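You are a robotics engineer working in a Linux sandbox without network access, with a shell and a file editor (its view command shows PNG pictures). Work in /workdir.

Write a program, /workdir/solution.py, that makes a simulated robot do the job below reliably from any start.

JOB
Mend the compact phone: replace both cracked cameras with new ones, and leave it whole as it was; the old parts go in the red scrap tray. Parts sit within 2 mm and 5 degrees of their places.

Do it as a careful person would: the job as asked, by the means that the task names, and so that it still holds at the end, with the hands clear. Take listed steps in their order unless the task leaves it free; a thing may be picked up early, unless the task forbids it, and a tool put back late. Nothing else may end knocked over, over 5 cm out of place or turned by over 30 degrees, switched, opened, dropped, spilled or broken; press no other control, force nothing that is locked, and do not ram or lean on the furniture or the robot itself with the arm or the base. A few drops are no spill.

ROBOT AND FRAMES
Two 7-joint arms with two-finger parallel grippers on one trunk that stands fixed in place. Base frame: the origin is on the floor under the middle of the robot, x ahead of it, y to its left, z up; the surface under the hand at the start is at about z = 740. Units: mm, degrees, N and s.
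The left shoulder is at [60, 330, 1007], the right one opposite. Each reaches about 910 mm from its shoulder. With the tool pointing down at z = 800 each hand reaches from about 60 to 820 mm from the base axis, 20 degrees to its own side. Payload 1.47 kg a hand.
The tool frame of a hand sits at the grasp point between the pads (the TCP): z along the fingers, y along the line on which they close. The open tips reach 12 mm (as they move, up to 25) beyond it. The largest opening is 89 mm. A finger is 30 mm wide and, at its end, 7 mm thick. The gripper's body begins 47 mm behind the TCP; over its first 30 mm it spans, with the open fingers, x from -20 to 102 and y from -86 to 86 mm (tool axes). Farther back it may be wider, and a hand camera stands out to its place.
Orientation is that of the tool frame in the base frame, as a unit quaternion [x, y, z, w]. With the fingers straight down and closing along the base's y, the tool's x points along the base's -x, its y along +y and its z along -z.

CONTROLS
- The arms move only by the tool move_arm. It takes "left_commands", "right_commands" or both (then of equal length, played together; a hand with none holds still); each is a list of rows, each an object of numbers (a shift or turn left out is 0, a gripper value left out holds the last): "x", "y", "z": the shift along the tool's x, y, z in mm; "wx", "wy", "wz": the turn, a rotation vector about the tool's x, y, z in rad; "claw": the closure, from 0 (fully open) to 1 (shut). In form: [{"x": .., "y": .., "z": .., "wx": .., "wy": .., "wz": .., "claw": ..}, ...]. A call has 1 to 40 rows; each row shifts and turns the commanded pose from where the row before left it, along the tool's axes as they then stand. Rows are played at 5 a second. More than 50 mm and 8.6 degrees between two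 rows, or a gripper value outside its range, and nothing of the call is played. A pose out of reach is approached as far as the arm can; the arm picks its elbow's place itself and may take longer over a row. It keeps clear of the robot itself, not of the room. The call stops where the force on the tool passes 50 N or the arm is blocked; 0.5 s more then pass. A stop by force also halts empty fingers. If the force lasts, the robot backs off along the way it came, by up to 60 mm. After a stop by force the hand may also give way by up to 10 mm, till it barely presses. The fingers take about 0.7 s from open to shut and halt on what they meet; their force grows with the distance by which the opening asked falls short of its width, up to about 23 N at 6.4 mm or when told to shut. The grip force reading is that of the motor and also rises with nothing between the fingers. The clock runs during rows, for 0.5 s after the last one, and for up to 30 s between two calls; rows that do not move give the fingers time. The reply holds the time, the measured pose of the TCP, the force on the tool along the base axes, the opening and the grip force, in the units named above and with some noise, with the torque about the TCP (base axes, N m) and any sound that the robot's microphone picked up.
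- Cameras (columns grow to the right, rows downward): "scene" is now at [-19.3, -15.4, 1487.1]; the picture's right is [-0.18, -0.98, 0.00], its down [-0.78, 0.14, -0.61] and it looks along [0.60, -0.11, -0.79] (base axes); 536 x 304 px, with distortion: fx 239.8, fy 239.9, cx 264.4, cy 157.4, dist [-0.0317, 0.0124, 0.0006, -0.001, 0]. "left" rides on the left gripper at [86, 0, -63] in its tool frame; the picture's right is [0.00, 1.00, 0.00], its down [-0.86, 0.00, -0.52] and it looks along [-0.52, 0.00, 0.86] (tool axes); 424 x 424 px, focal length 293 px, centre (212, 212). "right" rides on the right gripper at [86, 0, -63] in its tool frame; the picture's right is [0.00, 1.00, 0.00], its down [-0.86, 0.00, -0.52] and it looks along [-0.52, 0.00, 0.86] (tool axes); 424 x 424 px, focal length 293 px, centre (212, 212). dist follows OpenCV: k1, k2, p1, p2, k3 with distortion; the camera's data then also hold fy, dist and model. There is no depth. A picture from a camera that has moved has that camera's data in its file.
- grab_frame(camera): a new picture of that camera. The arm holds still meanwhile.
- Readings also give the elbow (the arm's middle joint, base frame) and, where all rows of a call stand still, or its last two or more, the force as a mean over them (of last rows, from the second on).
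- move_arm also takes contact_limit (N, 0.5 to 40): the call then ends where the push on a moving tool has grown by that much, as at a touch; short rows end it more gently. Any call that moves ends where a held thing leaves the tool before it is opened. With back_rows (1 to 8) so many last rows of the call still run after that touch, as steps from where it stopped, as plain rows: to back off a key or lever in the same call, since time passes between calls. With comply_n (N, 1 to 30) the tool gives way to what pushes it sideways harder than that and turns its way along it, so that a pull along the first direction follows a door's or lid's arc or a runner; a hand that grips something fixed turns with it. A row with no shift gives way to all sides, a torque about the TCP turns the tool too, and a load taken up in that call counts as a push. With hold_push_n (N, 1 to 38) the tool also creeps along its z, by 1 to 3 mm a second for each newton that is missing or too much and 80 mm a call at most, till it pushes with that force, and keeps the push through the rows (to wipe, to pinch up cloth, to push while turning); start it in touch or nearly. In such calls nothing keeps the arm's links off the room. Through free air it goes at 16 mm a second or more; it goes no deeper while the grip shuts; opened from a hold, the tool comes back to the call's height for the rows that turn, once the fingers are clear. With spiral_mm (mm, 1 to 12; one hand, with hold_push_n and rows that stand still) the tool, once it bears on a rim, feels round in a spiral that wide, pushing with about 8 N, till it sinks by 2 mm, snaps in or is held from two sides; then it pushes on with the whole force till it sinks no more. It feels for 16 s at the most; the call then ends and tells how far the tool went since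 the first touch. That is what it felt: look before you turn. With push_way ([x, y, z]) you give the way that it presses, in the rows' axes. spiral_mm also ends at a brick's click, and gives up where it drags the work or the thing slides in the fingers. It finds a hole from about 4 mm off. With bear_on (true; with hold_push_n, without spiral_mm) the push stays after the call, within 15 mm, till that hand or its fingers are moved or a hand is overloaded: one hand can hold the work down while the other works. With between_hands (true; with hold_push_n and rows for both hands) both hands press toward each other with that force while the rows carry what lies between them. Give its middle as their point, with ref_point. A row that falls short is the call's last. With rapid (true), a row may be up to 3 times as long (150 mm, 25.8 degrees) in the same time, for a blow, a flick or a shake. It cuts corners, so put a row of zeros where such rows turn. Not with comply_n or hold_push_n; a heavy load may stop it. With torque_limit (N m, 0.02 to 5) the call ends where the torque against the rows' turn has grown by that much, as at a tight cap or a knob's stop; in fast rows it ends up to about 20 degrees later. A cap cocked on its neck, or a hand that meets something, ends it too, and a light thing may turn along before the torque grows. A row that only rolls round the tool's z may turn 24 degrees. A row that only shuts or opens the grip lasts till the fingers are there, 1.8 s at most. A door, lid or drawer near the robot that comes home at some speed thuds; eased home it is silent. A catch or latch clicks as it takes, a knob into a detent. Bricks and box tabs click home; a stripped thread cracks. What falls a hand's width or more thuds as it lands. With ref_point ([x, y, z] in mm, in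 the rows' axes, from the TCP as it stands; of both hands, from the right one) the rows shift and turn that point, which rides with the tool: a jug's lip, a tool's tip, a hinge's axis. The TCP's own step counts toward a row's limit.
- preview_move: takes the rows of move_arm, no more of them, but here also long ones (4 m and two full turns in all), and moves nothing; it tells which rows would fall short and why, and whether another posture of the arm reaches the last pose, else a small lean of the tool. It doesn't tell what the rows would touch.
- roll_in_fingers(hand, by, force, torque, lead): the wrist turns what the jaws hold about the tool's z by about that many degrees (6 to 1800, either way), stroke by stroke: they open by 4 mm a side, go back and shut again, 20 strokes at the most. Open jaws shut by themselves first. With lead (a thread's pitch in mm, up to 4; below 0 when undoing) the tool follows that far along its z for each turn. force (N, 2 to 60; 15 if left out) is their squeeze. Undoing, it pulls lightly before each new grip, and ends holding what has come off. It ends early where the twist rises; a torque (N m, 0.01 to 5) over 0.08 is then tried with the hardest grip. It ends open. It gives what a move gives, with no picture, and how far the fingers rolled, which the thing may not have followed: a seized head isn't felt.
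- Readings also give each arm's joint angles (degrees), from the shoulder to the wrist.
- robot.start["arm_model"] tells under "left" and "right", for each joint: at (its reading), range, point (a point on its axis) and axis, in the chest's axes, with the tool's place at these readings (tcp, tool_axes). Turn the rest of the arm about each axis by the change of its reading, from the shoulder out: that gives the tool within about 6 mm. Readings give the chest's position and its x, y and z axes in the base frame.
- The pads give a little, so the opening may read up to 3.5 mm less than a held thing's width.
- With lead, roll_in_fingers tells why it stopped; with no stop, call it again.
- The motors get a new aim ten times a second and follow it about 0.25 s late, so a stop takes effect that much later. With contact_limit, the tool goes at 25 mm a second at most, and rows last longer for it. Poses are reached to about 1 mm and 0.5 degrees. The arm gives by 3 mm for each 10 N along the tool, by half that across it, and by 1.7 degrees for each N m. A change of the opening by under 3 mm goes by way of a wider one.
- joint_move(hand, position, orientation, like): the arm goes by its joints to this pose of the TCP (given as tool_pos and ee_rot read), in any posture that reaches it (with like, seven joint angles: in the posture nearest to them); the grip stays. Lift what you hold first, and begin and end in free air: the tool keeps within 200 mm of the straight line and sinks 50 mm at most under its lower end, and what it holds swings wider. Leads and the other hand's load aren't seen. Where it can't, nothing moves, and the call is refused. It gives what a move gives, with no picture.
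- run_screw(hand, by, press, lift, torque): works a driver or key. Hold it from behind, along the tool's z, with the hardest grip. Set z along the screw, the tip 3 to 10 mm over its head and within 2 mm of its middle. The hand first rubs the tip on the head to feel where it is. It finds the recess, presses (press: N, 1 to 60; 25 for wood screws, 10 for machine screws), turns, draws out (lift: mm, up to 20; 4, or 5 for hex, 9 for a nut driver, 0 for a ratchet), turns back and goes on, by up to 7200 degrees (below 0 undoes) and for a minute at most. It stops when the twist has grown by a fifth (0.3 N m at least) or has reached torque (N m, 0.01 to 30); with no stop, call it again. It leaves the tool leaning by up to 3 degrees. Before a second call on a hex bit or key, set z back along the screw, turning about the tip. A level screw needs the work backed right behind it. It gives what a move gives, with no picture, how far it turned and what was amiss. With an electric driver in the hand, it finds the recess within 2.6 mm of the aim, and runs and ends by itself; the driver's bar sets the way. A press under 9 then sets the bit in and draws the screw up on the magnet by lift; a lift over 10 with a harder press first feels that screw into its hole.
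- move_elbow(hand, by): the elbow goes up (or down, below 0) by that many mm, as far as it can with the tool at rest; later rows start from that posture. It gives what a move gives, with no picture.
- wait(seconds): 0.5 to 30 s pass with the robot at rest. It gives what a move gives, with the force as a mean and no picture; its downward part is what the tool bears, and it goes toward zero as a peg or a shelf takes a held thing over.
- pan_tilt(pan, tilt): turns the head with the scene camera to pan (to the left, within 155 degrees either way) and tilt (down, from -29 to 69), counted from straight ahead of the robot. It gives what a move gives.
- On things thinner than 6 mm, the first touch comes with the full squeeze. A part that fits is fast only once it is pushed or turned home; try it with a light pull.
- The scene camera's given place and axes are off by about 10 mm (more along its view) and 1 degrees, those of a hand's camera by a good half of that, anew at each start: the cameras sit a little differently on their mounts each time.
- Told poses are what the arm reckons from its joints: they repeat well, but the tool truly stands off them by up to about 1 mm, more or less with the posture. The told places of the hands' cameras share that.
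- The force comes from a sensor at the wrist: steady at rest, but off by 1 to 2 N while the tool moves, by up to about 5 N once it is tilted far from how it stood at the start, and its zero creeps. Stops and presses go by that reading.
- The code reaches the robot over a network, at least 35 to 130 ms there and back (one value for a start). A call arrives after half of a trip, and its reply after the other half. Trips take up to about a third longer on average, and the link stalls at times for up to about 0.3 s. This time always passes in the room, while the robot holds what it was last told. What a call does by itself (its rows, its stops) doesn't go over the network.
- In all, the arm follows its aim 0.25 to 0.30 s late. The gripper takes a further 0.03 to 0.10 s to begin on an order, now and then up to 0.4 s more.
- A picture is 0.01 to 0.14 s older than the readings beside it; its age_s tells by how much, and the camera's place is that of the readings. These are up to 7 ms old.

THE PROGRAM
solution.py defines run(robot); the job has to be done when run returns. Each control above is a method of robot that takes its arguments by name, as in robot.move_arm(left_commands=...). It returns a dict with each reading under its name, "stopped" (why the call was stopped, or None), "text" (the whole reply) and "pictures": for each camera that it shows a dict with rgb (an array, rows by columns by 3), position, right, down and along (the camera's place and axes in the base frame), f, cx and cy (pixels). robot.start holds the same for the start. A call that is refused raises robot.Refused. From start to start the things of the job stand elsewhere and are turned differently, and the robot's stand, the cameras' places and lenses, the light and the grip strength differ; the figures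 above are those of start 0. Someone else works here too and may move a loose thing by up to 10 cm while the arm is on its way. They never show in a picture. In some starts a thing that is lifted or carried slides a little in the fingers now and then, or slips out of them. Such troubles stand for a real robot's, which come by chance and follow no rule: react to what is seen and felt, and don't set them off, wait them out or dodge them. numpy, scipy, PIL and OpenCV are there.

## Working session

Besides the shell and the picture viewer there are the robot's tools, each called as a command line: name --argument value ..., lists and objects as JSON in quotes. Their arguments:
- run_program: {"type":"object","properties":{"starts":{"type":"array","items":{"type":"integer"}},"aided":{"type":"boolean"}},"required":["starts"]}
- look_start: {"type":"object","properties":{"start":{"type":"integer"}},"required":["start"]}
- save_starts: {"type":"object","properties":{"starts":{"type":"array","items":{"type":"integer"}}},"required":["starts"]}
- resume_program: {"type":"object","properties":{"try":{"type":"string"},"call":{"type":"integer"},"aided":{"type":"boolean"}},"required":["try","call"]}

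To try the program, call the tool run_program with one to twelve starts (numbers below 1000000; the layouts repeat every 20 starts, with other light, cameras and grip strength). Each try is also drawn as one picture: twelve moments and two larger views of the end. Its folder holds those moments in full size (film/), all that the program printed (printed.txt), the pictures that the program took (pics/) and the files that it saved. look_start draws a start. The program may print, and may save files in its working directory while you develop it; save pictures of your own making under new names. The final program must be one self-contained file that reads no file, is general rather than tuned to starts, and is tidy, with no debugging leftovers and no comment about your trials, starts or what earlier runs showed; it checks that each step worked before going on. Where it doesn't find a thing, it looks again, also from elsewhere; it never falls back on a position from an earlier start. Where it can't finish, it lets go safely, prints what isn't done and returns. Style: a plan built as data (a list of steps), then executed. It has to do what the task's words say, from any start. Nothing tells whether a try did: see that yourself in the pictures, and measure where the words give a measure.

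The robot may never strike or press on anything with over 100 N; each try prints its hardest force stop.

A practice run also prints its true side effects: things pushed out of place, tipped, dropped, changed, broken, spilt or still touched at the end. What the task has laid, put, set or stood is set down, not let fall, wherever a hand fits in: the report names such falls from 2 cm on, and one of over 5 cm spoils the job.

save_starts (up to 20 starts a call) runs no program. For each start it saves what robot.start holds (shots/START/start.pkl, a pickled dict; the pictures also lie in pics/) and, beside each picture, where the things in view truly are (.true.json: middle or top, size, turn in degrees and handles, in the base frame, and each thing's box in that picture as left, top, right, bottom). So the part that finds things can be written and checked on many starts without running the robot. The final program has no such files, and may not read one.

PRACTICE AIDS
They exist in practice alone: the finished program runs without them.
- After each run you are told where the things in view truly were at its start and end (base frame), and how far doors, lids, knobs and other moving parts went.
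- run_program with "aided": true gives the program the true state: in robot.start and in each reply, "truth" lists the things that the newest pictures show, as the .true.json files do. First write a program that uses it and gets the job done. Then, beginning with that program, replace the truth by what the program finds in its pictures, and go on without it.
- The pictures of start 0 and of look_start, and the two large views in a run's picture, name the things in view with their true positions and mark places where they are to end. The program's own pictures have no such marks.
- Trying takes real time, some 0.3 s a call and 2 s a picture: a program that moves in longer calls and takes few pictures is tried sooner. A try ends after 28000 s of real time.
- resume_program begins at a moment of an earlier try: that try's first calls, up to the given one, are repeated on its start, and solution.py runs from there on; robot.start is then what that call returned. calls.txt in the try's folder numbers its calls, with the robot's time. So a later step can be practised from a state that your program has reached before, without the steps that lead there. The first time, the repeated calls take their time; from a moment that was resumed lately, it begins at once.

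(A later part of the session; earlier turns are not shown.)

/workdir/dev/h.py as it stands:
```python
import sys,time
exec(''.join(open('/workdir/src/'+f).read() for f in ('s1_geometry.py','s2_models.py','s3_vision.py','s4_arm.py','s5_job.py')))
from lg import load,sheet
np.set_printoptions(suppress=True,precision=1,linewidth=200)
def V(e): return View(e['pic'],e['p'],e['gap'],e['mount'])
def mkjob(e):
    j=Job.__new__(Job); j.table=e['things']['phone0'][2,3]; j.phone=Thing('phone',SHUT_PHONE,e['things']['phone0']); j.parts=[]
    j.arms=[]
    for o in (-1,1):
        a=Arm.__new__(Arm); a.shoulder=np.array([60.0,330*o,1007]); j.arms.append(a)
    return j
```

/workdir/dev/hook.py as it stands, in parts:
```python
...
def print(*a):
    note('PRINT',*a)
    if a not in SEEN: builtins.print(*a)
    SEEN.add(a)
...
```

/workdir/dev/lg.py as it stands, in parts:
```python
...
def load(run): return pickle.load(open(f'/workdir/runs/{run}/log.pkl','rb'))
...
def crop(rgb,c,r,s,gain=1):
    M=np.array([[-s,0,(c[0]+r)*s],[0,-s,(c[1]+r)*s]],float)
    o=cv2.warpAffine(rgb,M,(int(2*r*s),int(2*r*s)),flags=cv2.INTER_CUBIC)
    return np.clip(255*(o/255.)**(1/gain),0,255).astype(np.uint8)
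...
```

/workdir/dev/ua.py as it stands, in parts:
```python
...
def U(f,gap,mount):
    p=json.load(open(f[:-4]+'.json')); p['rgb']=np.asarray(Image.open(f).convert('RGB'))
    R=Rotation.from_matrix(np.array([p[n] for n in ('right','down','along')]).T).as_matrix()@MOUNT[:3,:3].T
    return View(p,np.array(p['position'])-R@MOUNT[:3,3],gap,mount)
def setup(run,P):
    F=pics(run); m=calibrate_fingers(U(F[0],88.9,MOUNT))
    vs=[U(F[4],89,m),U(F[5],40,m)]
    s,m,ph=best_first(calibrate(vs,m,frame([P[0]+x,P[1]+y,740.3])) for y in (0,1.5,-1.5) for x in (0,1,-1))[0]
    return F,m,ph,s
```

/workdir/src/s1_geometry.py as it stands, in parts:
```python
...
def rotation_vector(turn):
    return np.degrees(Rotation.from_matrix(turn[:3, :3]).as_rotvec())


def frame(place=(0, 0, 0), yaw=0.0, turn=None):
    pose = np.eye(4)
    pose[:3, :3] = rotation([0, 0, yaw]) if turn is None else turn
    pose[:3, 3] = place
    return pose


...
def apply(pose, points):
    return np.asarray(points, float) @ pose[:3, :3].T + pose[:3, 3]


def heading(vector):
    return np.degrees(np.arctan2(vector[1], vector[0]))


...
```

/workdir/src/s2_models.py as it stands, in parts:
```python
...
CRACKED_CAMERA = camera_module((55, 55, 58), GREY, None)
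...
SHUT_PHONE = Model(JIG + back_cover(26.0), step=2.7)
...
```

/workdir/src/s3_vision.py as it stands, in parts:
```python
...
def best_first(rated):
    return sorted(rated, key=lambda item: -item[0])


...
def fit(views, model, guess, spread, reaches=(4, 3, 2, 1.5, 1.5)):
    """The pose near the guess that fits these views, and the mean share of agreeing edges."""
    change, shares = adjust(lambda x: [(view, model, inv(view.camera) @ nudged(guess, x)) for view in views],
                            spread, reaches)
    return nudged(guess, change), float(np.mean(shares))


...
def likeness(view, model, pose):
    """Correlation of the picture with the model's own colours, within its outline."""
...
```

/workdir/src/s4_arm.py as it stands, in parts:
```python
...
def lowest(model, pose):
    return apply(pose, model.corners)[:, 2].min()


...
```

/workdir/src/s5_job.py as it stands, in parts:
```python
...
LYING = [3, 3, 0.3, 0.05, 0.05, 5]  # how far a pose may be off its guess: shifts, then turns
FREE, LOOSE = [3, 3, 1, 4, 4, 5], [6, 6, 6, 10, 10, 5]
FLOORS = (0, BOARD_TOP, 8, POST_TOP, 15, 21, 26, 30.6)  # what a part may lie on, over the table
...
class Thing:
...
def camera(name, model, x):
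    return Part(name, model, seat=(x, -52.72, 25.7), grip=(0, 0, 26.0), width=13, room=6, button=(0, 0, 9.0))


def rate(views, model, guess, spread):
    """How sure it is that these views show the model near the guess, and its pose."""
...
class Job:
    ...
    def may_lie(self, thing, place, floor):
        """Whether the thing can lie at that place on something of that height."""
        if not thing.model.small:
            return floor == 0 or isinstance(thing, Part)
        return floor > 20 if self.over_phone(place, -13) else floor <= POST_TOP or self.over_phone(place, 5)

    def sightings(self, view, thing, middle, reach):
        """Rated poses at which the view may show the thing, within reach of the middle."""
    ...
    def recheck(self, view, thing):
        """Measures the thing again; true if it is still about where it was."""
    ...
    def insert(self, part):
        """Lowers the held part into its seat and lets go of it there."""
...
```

```bash
cd /workdir && cat solution.py | sed -n 1000,1360p
```

```text
            self.search(thing)
        elif not (thing.doubtful and self.confirm(thing, [thing.pose])):
            if not self.recheck(self.arm.look(apply(thing.pose, model.middle), 0, 135 + 0.6 * model.half), thing):
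                self.search(thing)

    def over_phone(self, place, margin):
        local = apply(inv(self.phone.pose), [place[0], place[1], self.table])
        return abs(local[0]) < 39 + margin and abs(local[1]) < 100 + margin

    def clear_of_phone(self, part):
        return not any(self.over_phone(corner, 2) for corner in apply(part.pose, part.model.corners))

    def in_tray(self, part):
        return self.tray.pose is not None and (
            np.abs(apply(inv(self.tray.pose) @ part.pose, part.model.middle)) < [62, 57, 20]).all()

    def clearing(self, part, arms, shunned):
        """The nearest bare place on the mat for the part and the fingers, within reach of the arms."""
        middle, half, scale = self.phone.pose[:3, 3] + [-110, 20, 0], 200, 0.5
        image, shown = self.overview.plan(middle, self.table, half, scale)
        image = cv2.GaussianBlur(image, (0, 0), 1.0)
        taken = (~shown | (norm(hues(image) - np.median(hues(image[shown]), axis=0), axis=-1) > 0.12)
                 | (norm(np.gradient(np.log(image + 20).mean(-1)), axis=0) > 0.04)).astype(np.uint8)
        for thing in self.others(part):
            corners = (apply(thing.pose, thing.model.corners)[:, :2] - middle[:2] + half) * scale
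            paint(taken, cv2.convexHull(corners[:, ::-1].astype(np.float32))[:, 0], 1)
        needed = 2 * (np.abs(part.model.corners[:, :2]).max(0) + [30, 18]) * scale
        free = np.argwhere(cv2.dilate(taken, np.ones(needed.astype(int)), borderValue=1) == 0)
        places = np.c_[middle[:2] - half + free / scale, np.full(len(free), self.table)]
        for place in sorted(places, key=lambda place: norm(place - part.pose[:3, 3])):
            if (all(arm.reaches(hand(place + [0, 0, 25]), 30) for arm in arms)
                    and all(norm(place - other) > 60 for other in shunned)):
                return place
        raise Setback(f'there is no room to lay the {part.name} down')

    # ------------------------------------------------------------ handling

    def obstruction(self, part, grip, width, opening):
        """How far other things stand up over the level of the fingertips, in the space that these need."""
        across = np.outer((-1, 1), np.linspace(width / 2 + 1, opening / 2 + 8, 5)).ravel()
        tips = apply(grip, grid(span(16, 4), across, [finger_reach(opening)]))
        depth = max(self.table - tips[:, 2].min() - 2, 0)
        for thing in self.others(part):
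            local = apply(inv(thing.pose), tips)
            for solid in thing.model.solids:
                under = (local @ solid.walls.T < solid.offsets[:-2]).all(1)
                depth = (solid.high[0, 2] - local[under, 2]).max(initial=depth)
        return depth

    def grip_for(self, part, arm):
        """The best tool pose for that arm to take the part, with the width and opening; or None."""
        seated = self.seated(part, 2)
        rooms = [part.room] if self.over_phone(part.pose[:3, 3], 0) else [15, part.room]
        choices = [(grip, width, width + room) for grip, width in grips(part, seated) for room in rooms
                   if arm.turns_to(grip) and arm.reaches(grip)]

        def drawbacks(choice):
            return sum(alike(choice[0], failed) for failed in self.failed_grips), self.obstruction(part, *choice) // 1

        return min(choices[:1] if seated else choices, key=drawbacks, default=None)

    def hover(self, part):
        """Brings the open hand over the part and measures it from there. Gives the grip and its width."""
        arm = self.arm
        for _ in range(5):
            choice, expected = self.grip_for(part, arm), part.pose
            require(choice, f'the {part.name} lies out of reach')
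            grip, width, opening = choice
            arm.travel(grip, opening)
            arm.settle()
            if not self.recheck(arm.view(), part):
                self.search(part)
            elif alike(part.pose, expected):
                grip = part.pose @ inv(expected) @ grip
                arm.travel(grip)
                return grip, width
        raise Setback(f'the {part.name} does not stay in one place')

    def push_free(self, cover):
        """Pushes a long cover lengthwise if it lies so close to the phone that the fingers find no room."""
        arm, choice = self.arm, self.grip_for(cover, self.arm)
        if choice and lowest(cover.model, cover.pose) < self.table + 12 and self.obstruction(cover, *choice) > 3:
            way = cover.pose[:3, 1] * [1, 1, 0]
            way *= np.copysign(1 / norm(way), way @ (cover.pose - self.phone.pose)[:3, 3])
            behind = hand(cover.pose[:3, 3] - 86 * way + [0, 0, finger_reach(0) + 2], heading(way))
            if arm.reaches(behind):
                arm.travel(behind, gap=0, rest=2)
                arm.feel_down(behind, 0, step=1.2)
                arm.move(frame(46 * way) @ stance_pose(arm.aim), step=4, touch=10)
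                cover.pose, cover.doubtful, cover.fallen = frame(35 * way) @ cover.pose, True, False
                self.locate(cover)

    def beside_post(self, part):
        return (self.board.pose is not None and norm((part.pose - self.board.pose)[:2, 3]) < 60
                and lowest(part.model, part.pose) < self.table + POST_TOP - 2)

    def grasp(self, part):
        arm = self.arm
        if part is self.back:
            self.push_free(part)
        elif self.beside_post(part):
            self.locate(self.board)
        if not self.traceable(part):
            self.watch(part)
        grip, width = self.hover(part)
        self.failed_grips.append(grip)
        if arm.feel_down(grip, 0, step=1) > 2:
            arm.move(raised(stance_pose(arm.aim), 1.5), gap=width + 3, rest=3)
            require(arm.feel_down(grip, 0, step=1) < 8, f'the fingers do not get down to the {part.name}')
        arm.set_gap(0)
        if not (3 < arm.gap < 25 if part.model.small else abs(arm.gap - width) < 4):
            arm.set_gap(arm.gap + 6)
            raise Setback(f'the fingers missed the {part.name}')
        self.freed += self.seated(part, 2)
        arm.part, arm.held, part.fast = part, inv(arm.tool) @ part.pose, False
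        arm.held[1, 3] = (inv(grip) @ part.pose)[1, 3]
        arm.move(raised(stance_pose(arm.aim), 6), step=1.5)
        arm.rise()
        self.failed_grips.pop()

    def well_held(self, part):
        """Whether the part is held so that it can be set into the phone."""
        error = hand(part.grip) @ self.arm.held
        return norm(rotation_vector(error)) < 12 and norm(error[:3, 3]) < 4 and abs(self.arm.gap - part.width) < 0.9

    def take(self, part, arm):
        """Gets the part into that hand, well held unless it is scrap; if need be by way of the mat."""
        for _ in range(6):
            self.use(arm if self.grip_for(part, arm) else self.left if arm is self.right else self.right)
            self.grasp(part)
            if self.arm is arm and (part in self.cracked or self.well_held(part)):
                return
            self.lay_down([arm, self.arm])
            self.locate(part)
        raise Setback(f'the {part.name} cannot be gripped as it has to be')

    def set_down_pose(self, place):
        """The tool pose that sets the held part square on the place, or tips a fallen new camera toward upright."""
        arm, part = self.arm, self.arm.part
        goal = frame(place) @ inv(arm.held)
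        if part.model.small or tilt(hand(place) @ arm.held) > 20:
            yaw = heading(level_frame(hand(place) @ arm.held)[:3, 0])
            goal = hand(place, -yaw)
            if part in self.fresh and arm is self.right and tilt(part.pose) > 45 and abs(yaw) < 15:
                goal = hand(place, lean=(60, 0))
            goal[:2, 3] += (place - (goal @ arm.held)[:3, 3])[:2]
        tips = apply(goal, grid((-14.3, 15.85), (0,), (finger_reach(arm.gap) - 0.8,)))
        return raised(goal, self.table - min(lowest(part.model, goal @ arm.held), *tips[:, 2]))

    def lay_down(self, arms):
        """Sets what the hand holds on a bare place of the mat that those arms reach."""
        arm, part, tried = self.arm, self.arm.part, []
        while len(tried) < 3:
            tried.append(self.clearing(part, arms, tried))
            goal = self.set_down_pose(tried[-1])
            arm.travel(goal)
            if arm.feel_down(goal, 4, step=1.2) < 3:
                break
        arm.release(max(arm.gap, part.width) + 12)
        part.pose, part.doubtful = resting(part.model, part.pose, self.table), tilt(part.pose) > 10

    def tray_drop(self, arm):
        """A tool pose that sets a camera on a free place in the tray, if the arm reaches one."""
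        places = apply(self.tray.pose, grid(span(30, 10), span(24, 12), [TRAY_FLOOR]))
        places = [place for place in places if all(norm(other.pose[:2, 3] - place[:2]) > 34
                                                   for other in self.cracked if self.in_tray(other))]
        place = min(places, key=lambda place: norm(place - arm.shoulder))
        for angle in range(0, 33, 4):
            goal = arm.leaning(place, arm.bearing(place) - 90 if angle else 0, angle)
            goal[:3, 3] += [0, 0, 15 * np.sin(np.radians(angle))] - 30 * goal[:3, 2]
            if arm.reaches(goal, 5):
                return goal
        return None

    def measure_held(self, part):
        """Measures the part in the fingers, and the phone under it, in one picture."""
        arm = self.arm
        view = arm.view()
        if part is not self.back and self.undisturbed:
            score, pose = rate([view], LANDMARK, self.seat(self.battery), [0.5, 0.5, 0.1, 0.02, 0.02, 0.1])
            if score > LIKELY:
                self.phone.pose = pose @ inv(frame(self.battery.seat))
        expected, spread = view.tool @ arm.held, [0.5, 2, 0.1, 0.1, 0.1, 1] if part.model.small else FREE
        score, pose = best_first(rate([view], part.model, guess, spread) for guess in lengthwise(expected))[0]
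        require(score > LIKELY and (not part.model.small or norm((pose - expected)[:3, 3]) < 1.7),
                f'the {part.name} has moved in the fingers')
        arm.held = inv(view.tool) @ pose

    def insert(self, part):
        """Lowers the held part into its seat and lets go of it there."""
        arm = self.arm
        if part.model.small:
            arm.held[:3, :3] = inv(hand(part.grip))[:3, :3]
        arm.travel(self.seat(part) @ inv(arm.held))
        arm.settle()
        for _ in range(4):
            arm.move(raised(self.seat(part) @ inv(arm.held), 7), step=4, rest=2)
            self.measure_held(part)
            require(not part.model.small or self.well_held(part), f'the {part.name} has to be gripped anew')
            goal = self.seat(part) @ inv(arm.held)
            arm.move(raised(goal, 7))
            arm.feel_down(goal, 1.5)
            if arm.tool[2, 3] < max(goal[2, 3] + 2.2, self.table + 30.4 + finger_reach(arm.gap)):
                arm.release(part.width + part.room)
                part.pose = resting(part.model, part.pose, self.seat(part)[2, 3] + 0.5)
                return
        raise Setback(f'the {part.name} does not go into its seat')

    def press(self, part):
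        """Presses the part home with shut fingers, little by little, till its catch is heard."""
        arm = self.arm
        goal = self.seat(part) @ hand(np.add(part.button, [0, 0, finger_reach(0)]))
        arm.travel(goal, gap=0, rest=2)
        require(not arm.move(raised(goal, 3), step=3, touch=3), f'the {part.name} stands too high')
        unloaded = arm.push
        for height in np.arange(2.4, -8, -0.6):
            if arm.move(raised(goal, height), touch=8) or self.snapped() or arm.push > unloaded + 8:
                break
        arm.move(raised(goal, 6), step=2, rest=2)

    def seated(self, part, within):
        return misplacement(part.model, part.pose, self.seat(part)) < within

    # ------------------------------------------------------------ the steps

    def serves(self, arm):
        """Whether the arm reaches the parts in the phone."""
        return all(arm.reaches(self.seat(part) @ hand(part.grip), 3) for part in (self.antenna, *self.cracked))

    def find_phone(self):
        """Finds the phone, and picks the arm that is to fit its parts."""
        self.use(self.right)
        self.glance(self.phone, self.first_views)
        self.search(self.phone, UNCALIBRATED)
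        if not self.serves(self.right) and self.serves(self.left):
            self.use(self.left)
            self.search(self.phone, UNCALIBRATED)
        self.fitter = self.arm

    def survey(self):
        self.find_phone()
        arm, middle = self.fitter, apply(self.phone.pose, [0, -10, 33])
        views = [arm.look(middle, yaw, 160, gap) for yaw, gap in ((arm.aside(middle, 0), FULLY_OPEN), (0, 40))]
        fits = [calibrate(views, arm.mount, guess) for guess in lengthwise(self.phone.pose)]
        score, arm.mount, self.phone.pose = best_first(fits)[0]
        require(score > CONVINCING, 'the phone could not be measured')
        self.table = self.right.table = self.left.table = self.phone.pose[2, 3]
        for part in (self.back, self.antenna, self.battery, *self.cracked):
            part.pose = self.seat(part)
        while self.back.grip[1] > -40 and not arm.reaches(self.back.pose @ hand(self.back.grip), 8):
            self.back.grip, self.back.button = (np.add(at, [0, -5, 0]) for at in (self.back.grip, self.back.button))
        self.overview = arm.look(self.phone.pose[:3, 3] + [-110, -20, 0], 0, 380)
        self.glance(self.board, [self.overview])
        self.glance(self.tray, self.first_views)

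    def take_off(self, cover):
        self.use(self.fitter)
        self.locate(cover)
        if not self.clear_of_phone(cover):
            self.grasp(cover)
            self.lay_down([self.fitter])
            self.locate(cover)
            require(self.clear_of_phone(cover), f'the {cover.name} is still on the phone')

    def scrap(self, part):
        self.locate(self.tray)
        self.locate(part)
        if not self.in_tray(part):
            arm = next((arm for arm in self.arms if self.tray_drop(arm) is not None), None)
            require(arm, 'the tray is out of reach')
            self.take(part, arm)
            goal = self.tray_drop(arm)
            arm.travel(goal, rest=2)
            require(self.recheck(arm.view(), self.tray), 'the tray has been moved')
            arm.feel_down(goal, 10, step=1.2)
            arm.move(raised(stance_pose(arm.aim), 1.2))  # so that the opening fingers do not drag the tray
            arm.release(max(arm.gap, part.width) + 9)
            part.pose = resting(part.model, part.pose, self.table + TRAY_FLOOR)
            self.locate(part)
            require(self.in_tray(part), f'the {part.name} is not in the tray')

    def fit_in(self, part):
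        if part.fast:
            return
        self.use(self.fitter)
        self.locate(part)
        if self.seated(part, 1.5):
            self.press(part)
        if not self.snapped():
            self.take(part, self.fitter)
            self.insert(part)
        if not self.snapped():
            self.locate(part)
            require(self.seated(part, 1.5), f'the {part.name} lies askew')
            self.press(part)
        self.locate(part)
        require(self.snapped() and self.seated(part, 1.5 if part.model.small else 2),
                f'the {part.name} has not snapped in')
        part.fast = True

    def free_hand(self):
        """Sets down whatever the hand holds, and lifts the hand clear."""
        arm = self.arm
        if arm.part:
            with suppress(Setback):
                self.lay_down([arm])
        if arm.part:
            arm.feel_down(self.set_down_pose(np.r_[arm.aim[:2], self.table]), 4)
            arm.release(arm.gap + 6)
        arm.rise()

    def stand_back(self):
        self.arm.travel(self.arm.home, FULLY_OPEN)


def execute(job, plan, reopening, troubles):
    """Works through the plan and gives the steps that are left. A step that fails is tried
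    again; if a knock loosens parts, the work starts anew at the step that opens the phone."""
    at, setbacks = 0, [0] * len(plan)
    while at < len(plan) and setbacks[at] < ATTEMPTS:
        words, action, *arguments = plan[at]
        try:
            job.free_hand()
            action(*arguments)
            at += 1
        except troubles as trouble:
            print(f'{words}: {trouble}')
            setbacks[at] += getattr(trouble, 'weight', 1)
            job.doubt()
        if job.jolted() and at >= reopening:
            print(f'{words}: other parts were heard to come loose')
            at = reopening
            setbacks[at] += 1
    return plan[at:]


def run(robot):
    job, troubles = Job(robot), (Setback, robot.Refused)
    survey = [('find the phone', job.survey),
              ('find the first new camera', job.locate, job.fresh[0]),
              ('find the second new camera', job.locate, job.fresh[1])]
    repair = [('take off the back cover', job.take_off, job.back),
              ('take off the antenna cover', job.take_off, job.antenna),
              ('scrap the first cracked camera', job.scrap, job.cracked[0]),
              ('scrap the second cracked camera', job.scrap, job.cracked[1]),
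              ('see that the battery is fast', job.fit_in, job.battery),
              ('fit the first new camera', job.fit_in, job.fresh[0]),
              ('fit the second new camera', job.fit_in, job.fresh[1]),
              ('fit the antenna cover', job.fit_in, job.antenna),
              ('fit the back cover', job.fit_in, job.back),
              ('see that the first cracked camera is in the tray', job.scrap, job.cracked[0]),
              ('see that the second cracked camera is in the tray', job.scrap, job.cracked[1])]
    undone = execute(job, survey + repair, len(survey), troubles)
    undone += execute(job, [('stand back', job.stand_back)], 1, troubles)
    print('Not done: ' + '; '.join(step[0] for step in undone) if undone else 'The phone is mended.')
```

View /workdir/runs/047_start319/film.png

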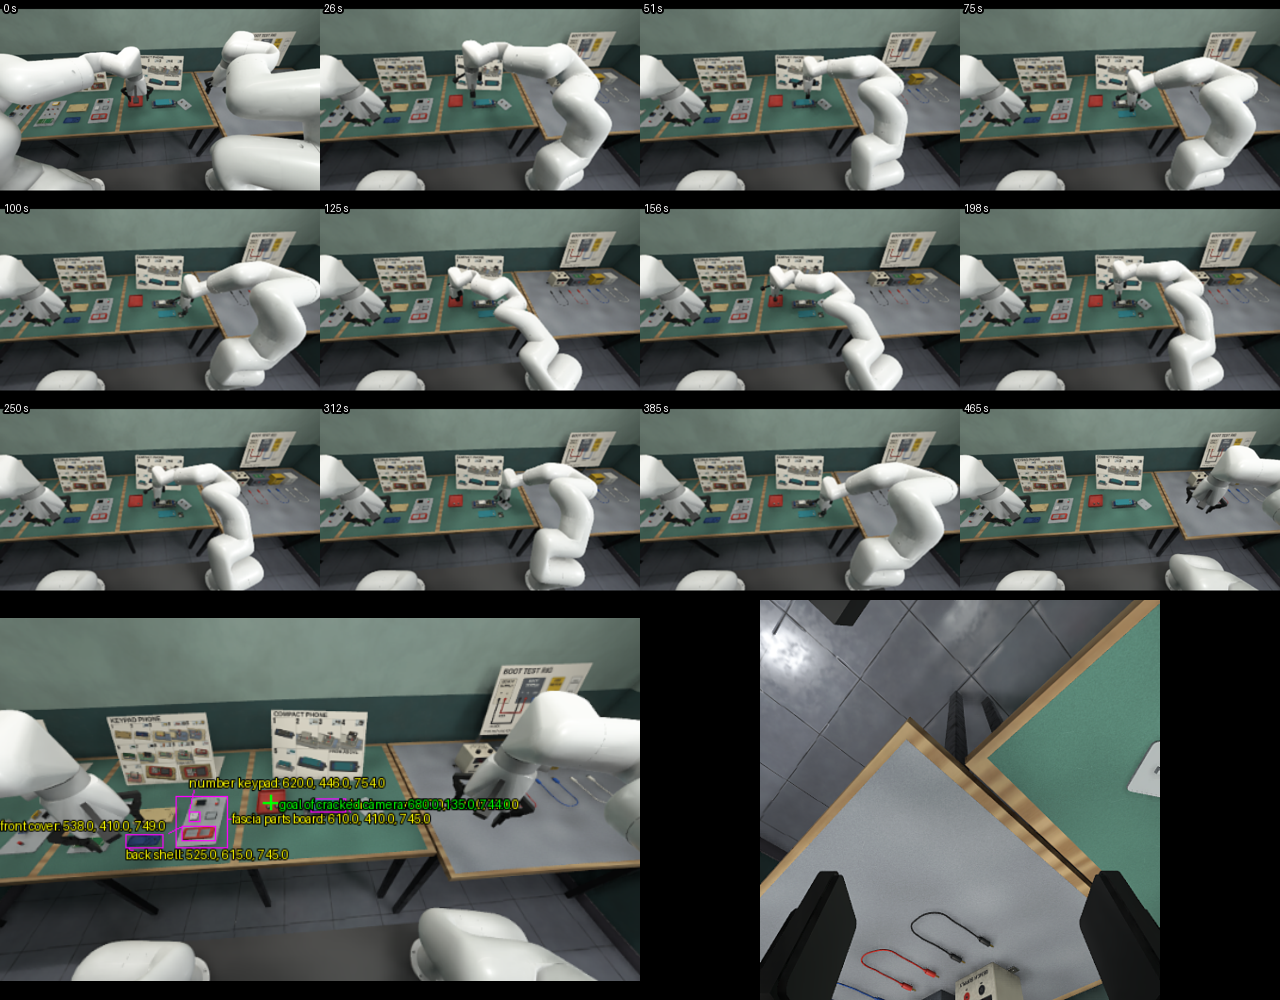

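```bash
cd /workdir && cat dev/ua.py; sed -n 1,20p runs/047_start319/calls.txt; sed -n 128,215p runs/047_start319/calls.txt | cut -c1-200; for i in 0 1 2 3 4 5 6 7 8 9; do echo $i $(ls runs/047_start31$i/pics/*.png | wc -l) $(ls runs/047_start31$i/pics/*.png | tail -1) $(wc -l < runs/047_start31$i/calls.txt); done
```

```text
# views from an unaided run's pics
from h import *
import glob,json
from PIL import Image
def pics(run,side='right'): return sorted(glob.glob('/workdir/runs/%s/pics/*_%s.png'%(run,side)))
def U(f,gap,mount):
    p=json.load(open(f[:-4]+'.json')); p['rgb']=np.asarray(Image.open(f).convert('RGB'))
    R=Rotation.from_matrix(np.array([p[n] for n in ('right','down','along')]).T).as_matrix()@MOUNT[:3,:3].T
    return View(p,np.array(p['position'])-R@MOUNT[:3,3],gap,mount)
def setup(run,P):
    F=pics(run); m=calibrate_fingers(U(F[0],88.9,MOUNT))
    vs=[U(F[4],89,m),U(F[5],40,m)]
    s,m,ph=best_first(calibrate(vs,m,frame([P[0]+x,P[1]+y,740.3])) for y in (0,1.5,-1.5) for x in (0,1,-1))[0]
    return F,m,ph,s
1 3.8 s move_arm
2 9.3 s joint_move
3 14.3 s move_arm
4 14.4 s grab_frame
5 16.8 s move_arm
6 16.9 s grab_frame
7 19.4 s move_arm
8 19.4 s grab_frame
9 20.9 s move_arm
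10 21.0 s grab_frame
11 23.4 s move_arm
12 23.5 s grab_frame
13 26.1 s move_arm
14 26.2 s grab_frame
15 33.3 s move_arm
16 33.4 s grab_frame
17 36.2 s move_arm
18 36.3 s grab_frame
19 38.8 s move_arm
20 38.8 s grab_frame
128 189.2 s move_arm
129 189.3 s grab_frame
130 191.7 s move_arm
131 191.8 s grab_frame
132 197.7 s move_arm
133 197.8 s grab_frame
134 200.2 s move_arm
135 200.3 s grab_frame
136 204.4 s move_arm
137 205.3 s joint_move
138 205.4 s grab_frame
139 208.7 s move_arm
140 208.8 s grab_frame
141 211.3 s move_arm
142 211.4 s grab_frame
143 213.8 s move_arm
144 213.9 s grab_frame
145 219.8 s move_arm
146 219.9 s grab_frame
147 222.3 s move_arm
148 222.4 s grab_frame
149 226.7 s move_arm
150 227.5 s joint_move
151 227.6 s grab_frame
152 231.2 s move_arm
153 231.3 s grab_frame
154 233.8 s move_arm
155 233.9 s grab_frame
156 236.3 s move_arm
157 236.4 s grab_frame
158 242.1 s move_arm
159 242.2 s grab_frame
160 244.6 s move_arm
161 244.7 s grab_frame
162 249.7 s move_arm
163 250.5 s joint_move
164 250.6 s grab_frame
165 253.9 s move_arm
166 254.0 s grab_frame
167 256.6 s move_arm
168 256.6 s grab_frame
169 259.1 s move_arm
170 259.2 s grab_frame
171 265.2 s move_arm
172 265.3 s grab_frame
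173 267.7 s move_arm
174 267.8 s grab_frame
175 272.8 s move_arm
176 273.7 s joint_move
177 273.8 s grab_frame
178 275.5 s move_arm
179 276.5 s move_arm
180 277.9 s move_arm
181 279.1 s move_arm
182 280.5 s move_arm
183 281.4 s move_arm
184 284.0 s move_arm
185 284.1 s grab_frame
186 286.6 s move_arm
187 289.2 s move_arm
188 290.0 s move_arm
189 291.2 s move_arm
190 292.8 s move_arm
191 295.2 s move_arm
192 295.3 s grab_frame
193 298.4 s move_arm
194 298.5 s grab_frame
195 300.9 s move_arm
196 301.0 s grab_frame
197 304.1 s move_arm
198 304.2 s grab_frame
199 306.1 s move_arm
200 306.9 s joint_move
201 307.0 s grab_frame
202 307.9 s move_arm
203 310.3 s move_arm
204 311.7 s move_arm
205 313.1 s move_arm
206 314.6 s move_arm
207 315.6 s move_arm
208 317.3 s move_arm
209 318.1 s joint_move
210 319.5 s move_arm
211 319.6 s grab_frame
212 320.5 s move_arm
213 321.3 s move_arm
214 322.8 s move_arm
215 324.0 s move_arm
0 67 runs/047_start310/pics/324_right.png 285
1 64 runs/047_start311/pics/296_right.png 261
2 64 runs/047_start312/pics/296_right.png 261
3 64 runs/047_start313/pics/298_right.png 263
4 64 runs/047_start314/pics/297_right.png 262
5 64 runs/047_start315/pics/298_right.png 263
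6 63 runs/047_start316/pics/283_right.png 249
7 64 runs/047_start317/pics/299_right.png 264
8 63 runs/047_start318/pics/285_right.png 251
9 100 runs/047_start319/pics/375_right.png 333
```

```bash
cd /workdir && cat > /tmp/mont.py <<'E'
import sys,glob,cv2,numpy as np,os
def mont(files,out,cols=6,size=280,crop=None):
    ims=[]
    for f in files:
        im=cv2.imread(f)
        if crop: im=im[crop[0]:crop[1],crop[2]:crop[3]]
        im=cv2.resize(im,(size,size),interpolation=cv2.INTER_CUBIC if crop else cv2.INTER_AREA)
        cv2.putText(im,f.split('/')[-3][-3:]+' '+os.path.basename(f)[:5],(4,16),0,0.55,(0,255,255),2)
        ims.append(im)
    while len(ims)%cols: ims.append(ims[0]*0)
    cv2.imwrite(out,np.vstack([np.hstack(ims[i:i+cols]) for i in range(0,len(ims),cols)]))
if __name__=='__main__':
    run,a,b=sys.argv[1],int(sys.argv[2]),int(sys.argv[3])
    F=[f for f in sorted(glob.glob('/workdir/runs/%s/pics/*.png'%run)) if a<=int(os.path.basename(f)[:3])<=b and 'scene' not in f]
    mont(F,'/tmp/m.png')
E
python3 /tmp/mont.py 047_start319 118 215
```

```text
(no output)
```

View /tmp/m.png

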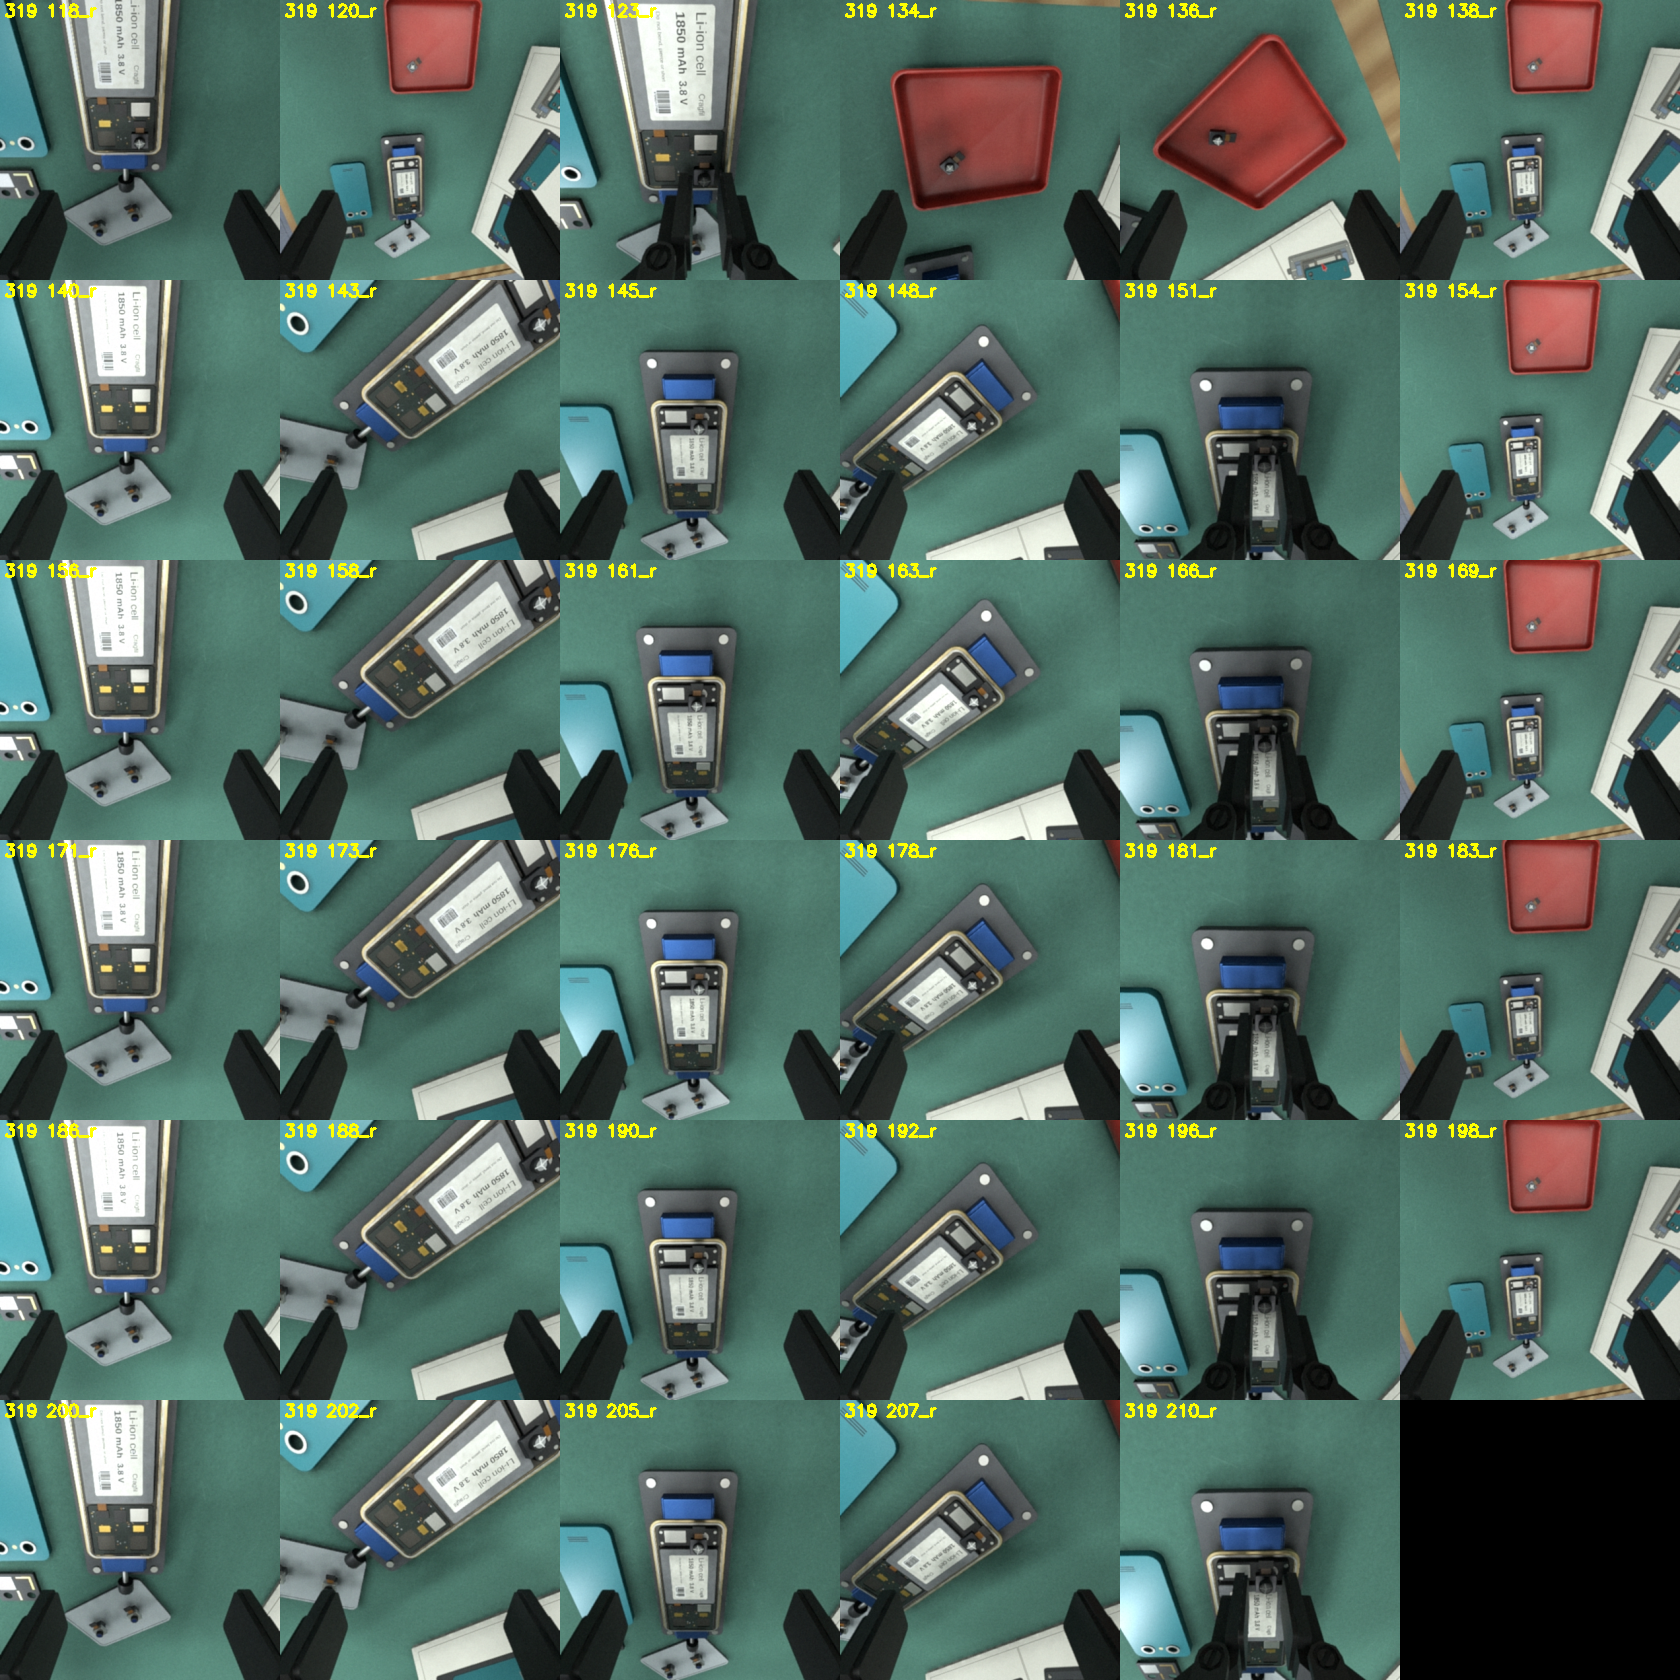

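```bash
cd /workdir && cat > /tmp/m2.py <<'E'
import sys; sys.path.insert(0,'/tmp')
from mont import *
import json
R='/workdir/runs/047_start319/pics/'
mont([R+'%03d_right.png'%n for n in (145,148,151,166,181,196,205,210)],'/tmp/m.png',cols=4,size=420,crop=(170,320,140,290))
for n in (145,148,151,166,181,196,210):
    print(n,json.load(open(R+'%03d_right.json'%n))['position'])
E
python3 /tmp/m2.py; cat dev/h.py
```

```text
145 [639.4, 30.8, 902.5]
148 [581.6, 6.6, 902.8]
151 [636.5, 35.0, 867.9]
166 [636.9, 34.7, 867.4]
181 [634.7, 34.3, 867.2]
196 [635.8, 35.5, 867.3]
210 [636.5, 35.4, 867.1]
import sys,time
exec(''.join(open('/workdir/src/'+f).read() for f in ('s1_geometry.py','s2_models.py','s3_vision.py','s4_arm.py','s5_job.py')))
from lg import load,sheet
np.set_printoptions(suppress=True,precision=1,linewidth=200)
def V(e): return View(e['pic'],e['p'],e['gap'],e['mount'])
def mkjob(e):
    j=Job.__new__(Job); j.table=e['things']['phone0'][2,3]; j.phone=Thing('phone',SHUT_PHONE,e['things']['phone0']); j.parts=[]
    j.arms=[]
    for o in (-1,1):
        a=Arm.__new__(Arm); a.shoulder=np.array([60.0,330*o,1007]); j.arms.append(a)
    return j
```

View /tmp/m.png

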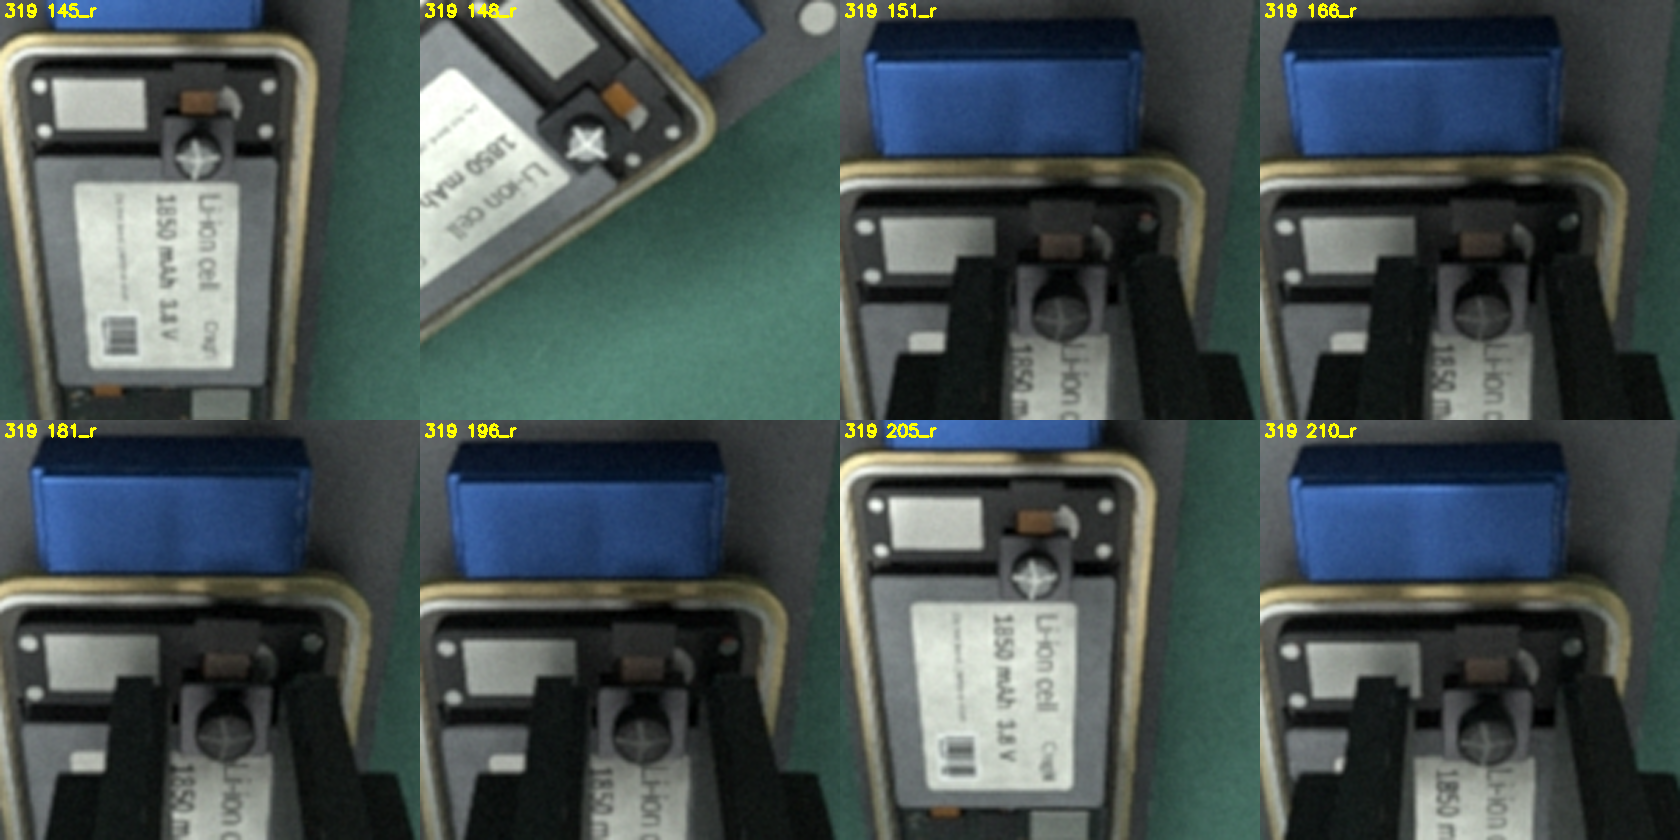

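```bash
cd /workdir/dev && cat > /tmp/t319.py <<'E'
import sys; sys.path.insert(0,'/workdir/dev')
from ua import *
F,m,ph,s=setup('047_start319',(630,-100))
print(s,ph[:3,3],heading(ph[:3,0]))
R='/workdir/runs/047_start319/pics/%03d_right.png'
j=Job.__new__(Job); j.table=ph[2,3]; j.phone=Thing('phone',SHUT_PHONE,ph); j.parts=[]
part=camera('c',CRACKED_CAMERA,13)
for a,b,c in ((145,148,151),(161,163,166),(176,178,181),(190,192,196),(205,207,210)):
    vs=[U(R%a,89,m),U(R%b,89,m)]
    guess=frame([ph[0,3]+10,ph[1,3]+48,ph[2,3]+30.6])
    rated=[]
    for view in vs:
        for _,g in j.sightings(view,part,guess[:3,3],22)[:4]:
            ray=apply(g,part.model.middle)-view.eye
            for floor in FLOORS:
                moved=frame(ray*(j.table+floor-lowest(part.model,g))/ray[2])@g
                if j.may_lie(part,apply(moved,part.model.middle),floor): rated.append(rate(vs,part.model,moved,LYING))
    sc,pose=best_first(rated)[0]
    lean=best_first([rate(vs,part.model,g,FREE) for _,g in best_first(rated)[:6]])[0]
    print(a,'lying %.2f'%sc,(inv(ph)@pose)[:3,3],heading(pose[:3,0]),'free %.2f'%lean[0],(inv(ph)@lean[1])[:3,3],rotation_vector(lean[1]))
    if lean[0]>sc+0.04: pose=lean[1]
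    v=U(R%c,19,m)
    p,share=fit([v],part.model,pose,LYING)
    print('   hover share %.2f like %.2f'%(share,likeness(v,part.model,p)),(p-pose)[:3,3])
    part.pose=pose; print('   recheck',j.recheck(v,part))
E
python3 /tmp/t319.py; grep -n "" /workdir/runs/047_start319/calls.txt | head -0; ls /workdir/shots | head -30
```

```text
0.9520153702437413 [ 627.6 -100.4  738.8] 0.046977490162957714
145 lying 0.66 [ 8.1 49.1 30.6] -0.7796583237365369 free 0.69 [ 8.  48.5 30.7] [-5.5  1.3 -1.8]
   hover share 0.62 like 0.56 [ 0.1 -0.4  0. ]
   recheck True
161 lying 0.63 [ 8.2 49.  30.8] -0.8331785963392826 free 0.68 [ 7.9 48.9 31.7] [-6.9  2.4 -1.7]
   hover share 0.66 like 0.56 [-0.   0.2 -0.1]
   recheck True
176 lying 0.68 [ 8.2 49.3 30.7] 0.17819799033868525 free 0.70 [ 7.9 49.  31.4] [-5.3  1.1 -1.2]
   hover share 0.62 like 0.52 [ 0.  -0.4  0. ]
   recheck True
190 lying 0.66 [ 8.2 49.5 30.9] -0.47010729776292504 free 0.69 [ 8.1 49.1 31.5] [-6.8 -0.3 -1.1]
   hover share 0.62 like 0.54 [-0.  -0.1 -0. ]
   recheck True
205 lying 0.64 [ 8.1 49.2 30.6] -0.5116573102743678 free 0.65 [ 7.9 49.  31. ] [-5.   2.3 -1.1]
   hover share 0.59 like 0.56 [-0.2 -0.  -0. ]
   recheck True
0
1
10
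102
105
106
11
12
125
13
14
145
15
16
17
18
19
2
3
4
5
6
7
8
9
```

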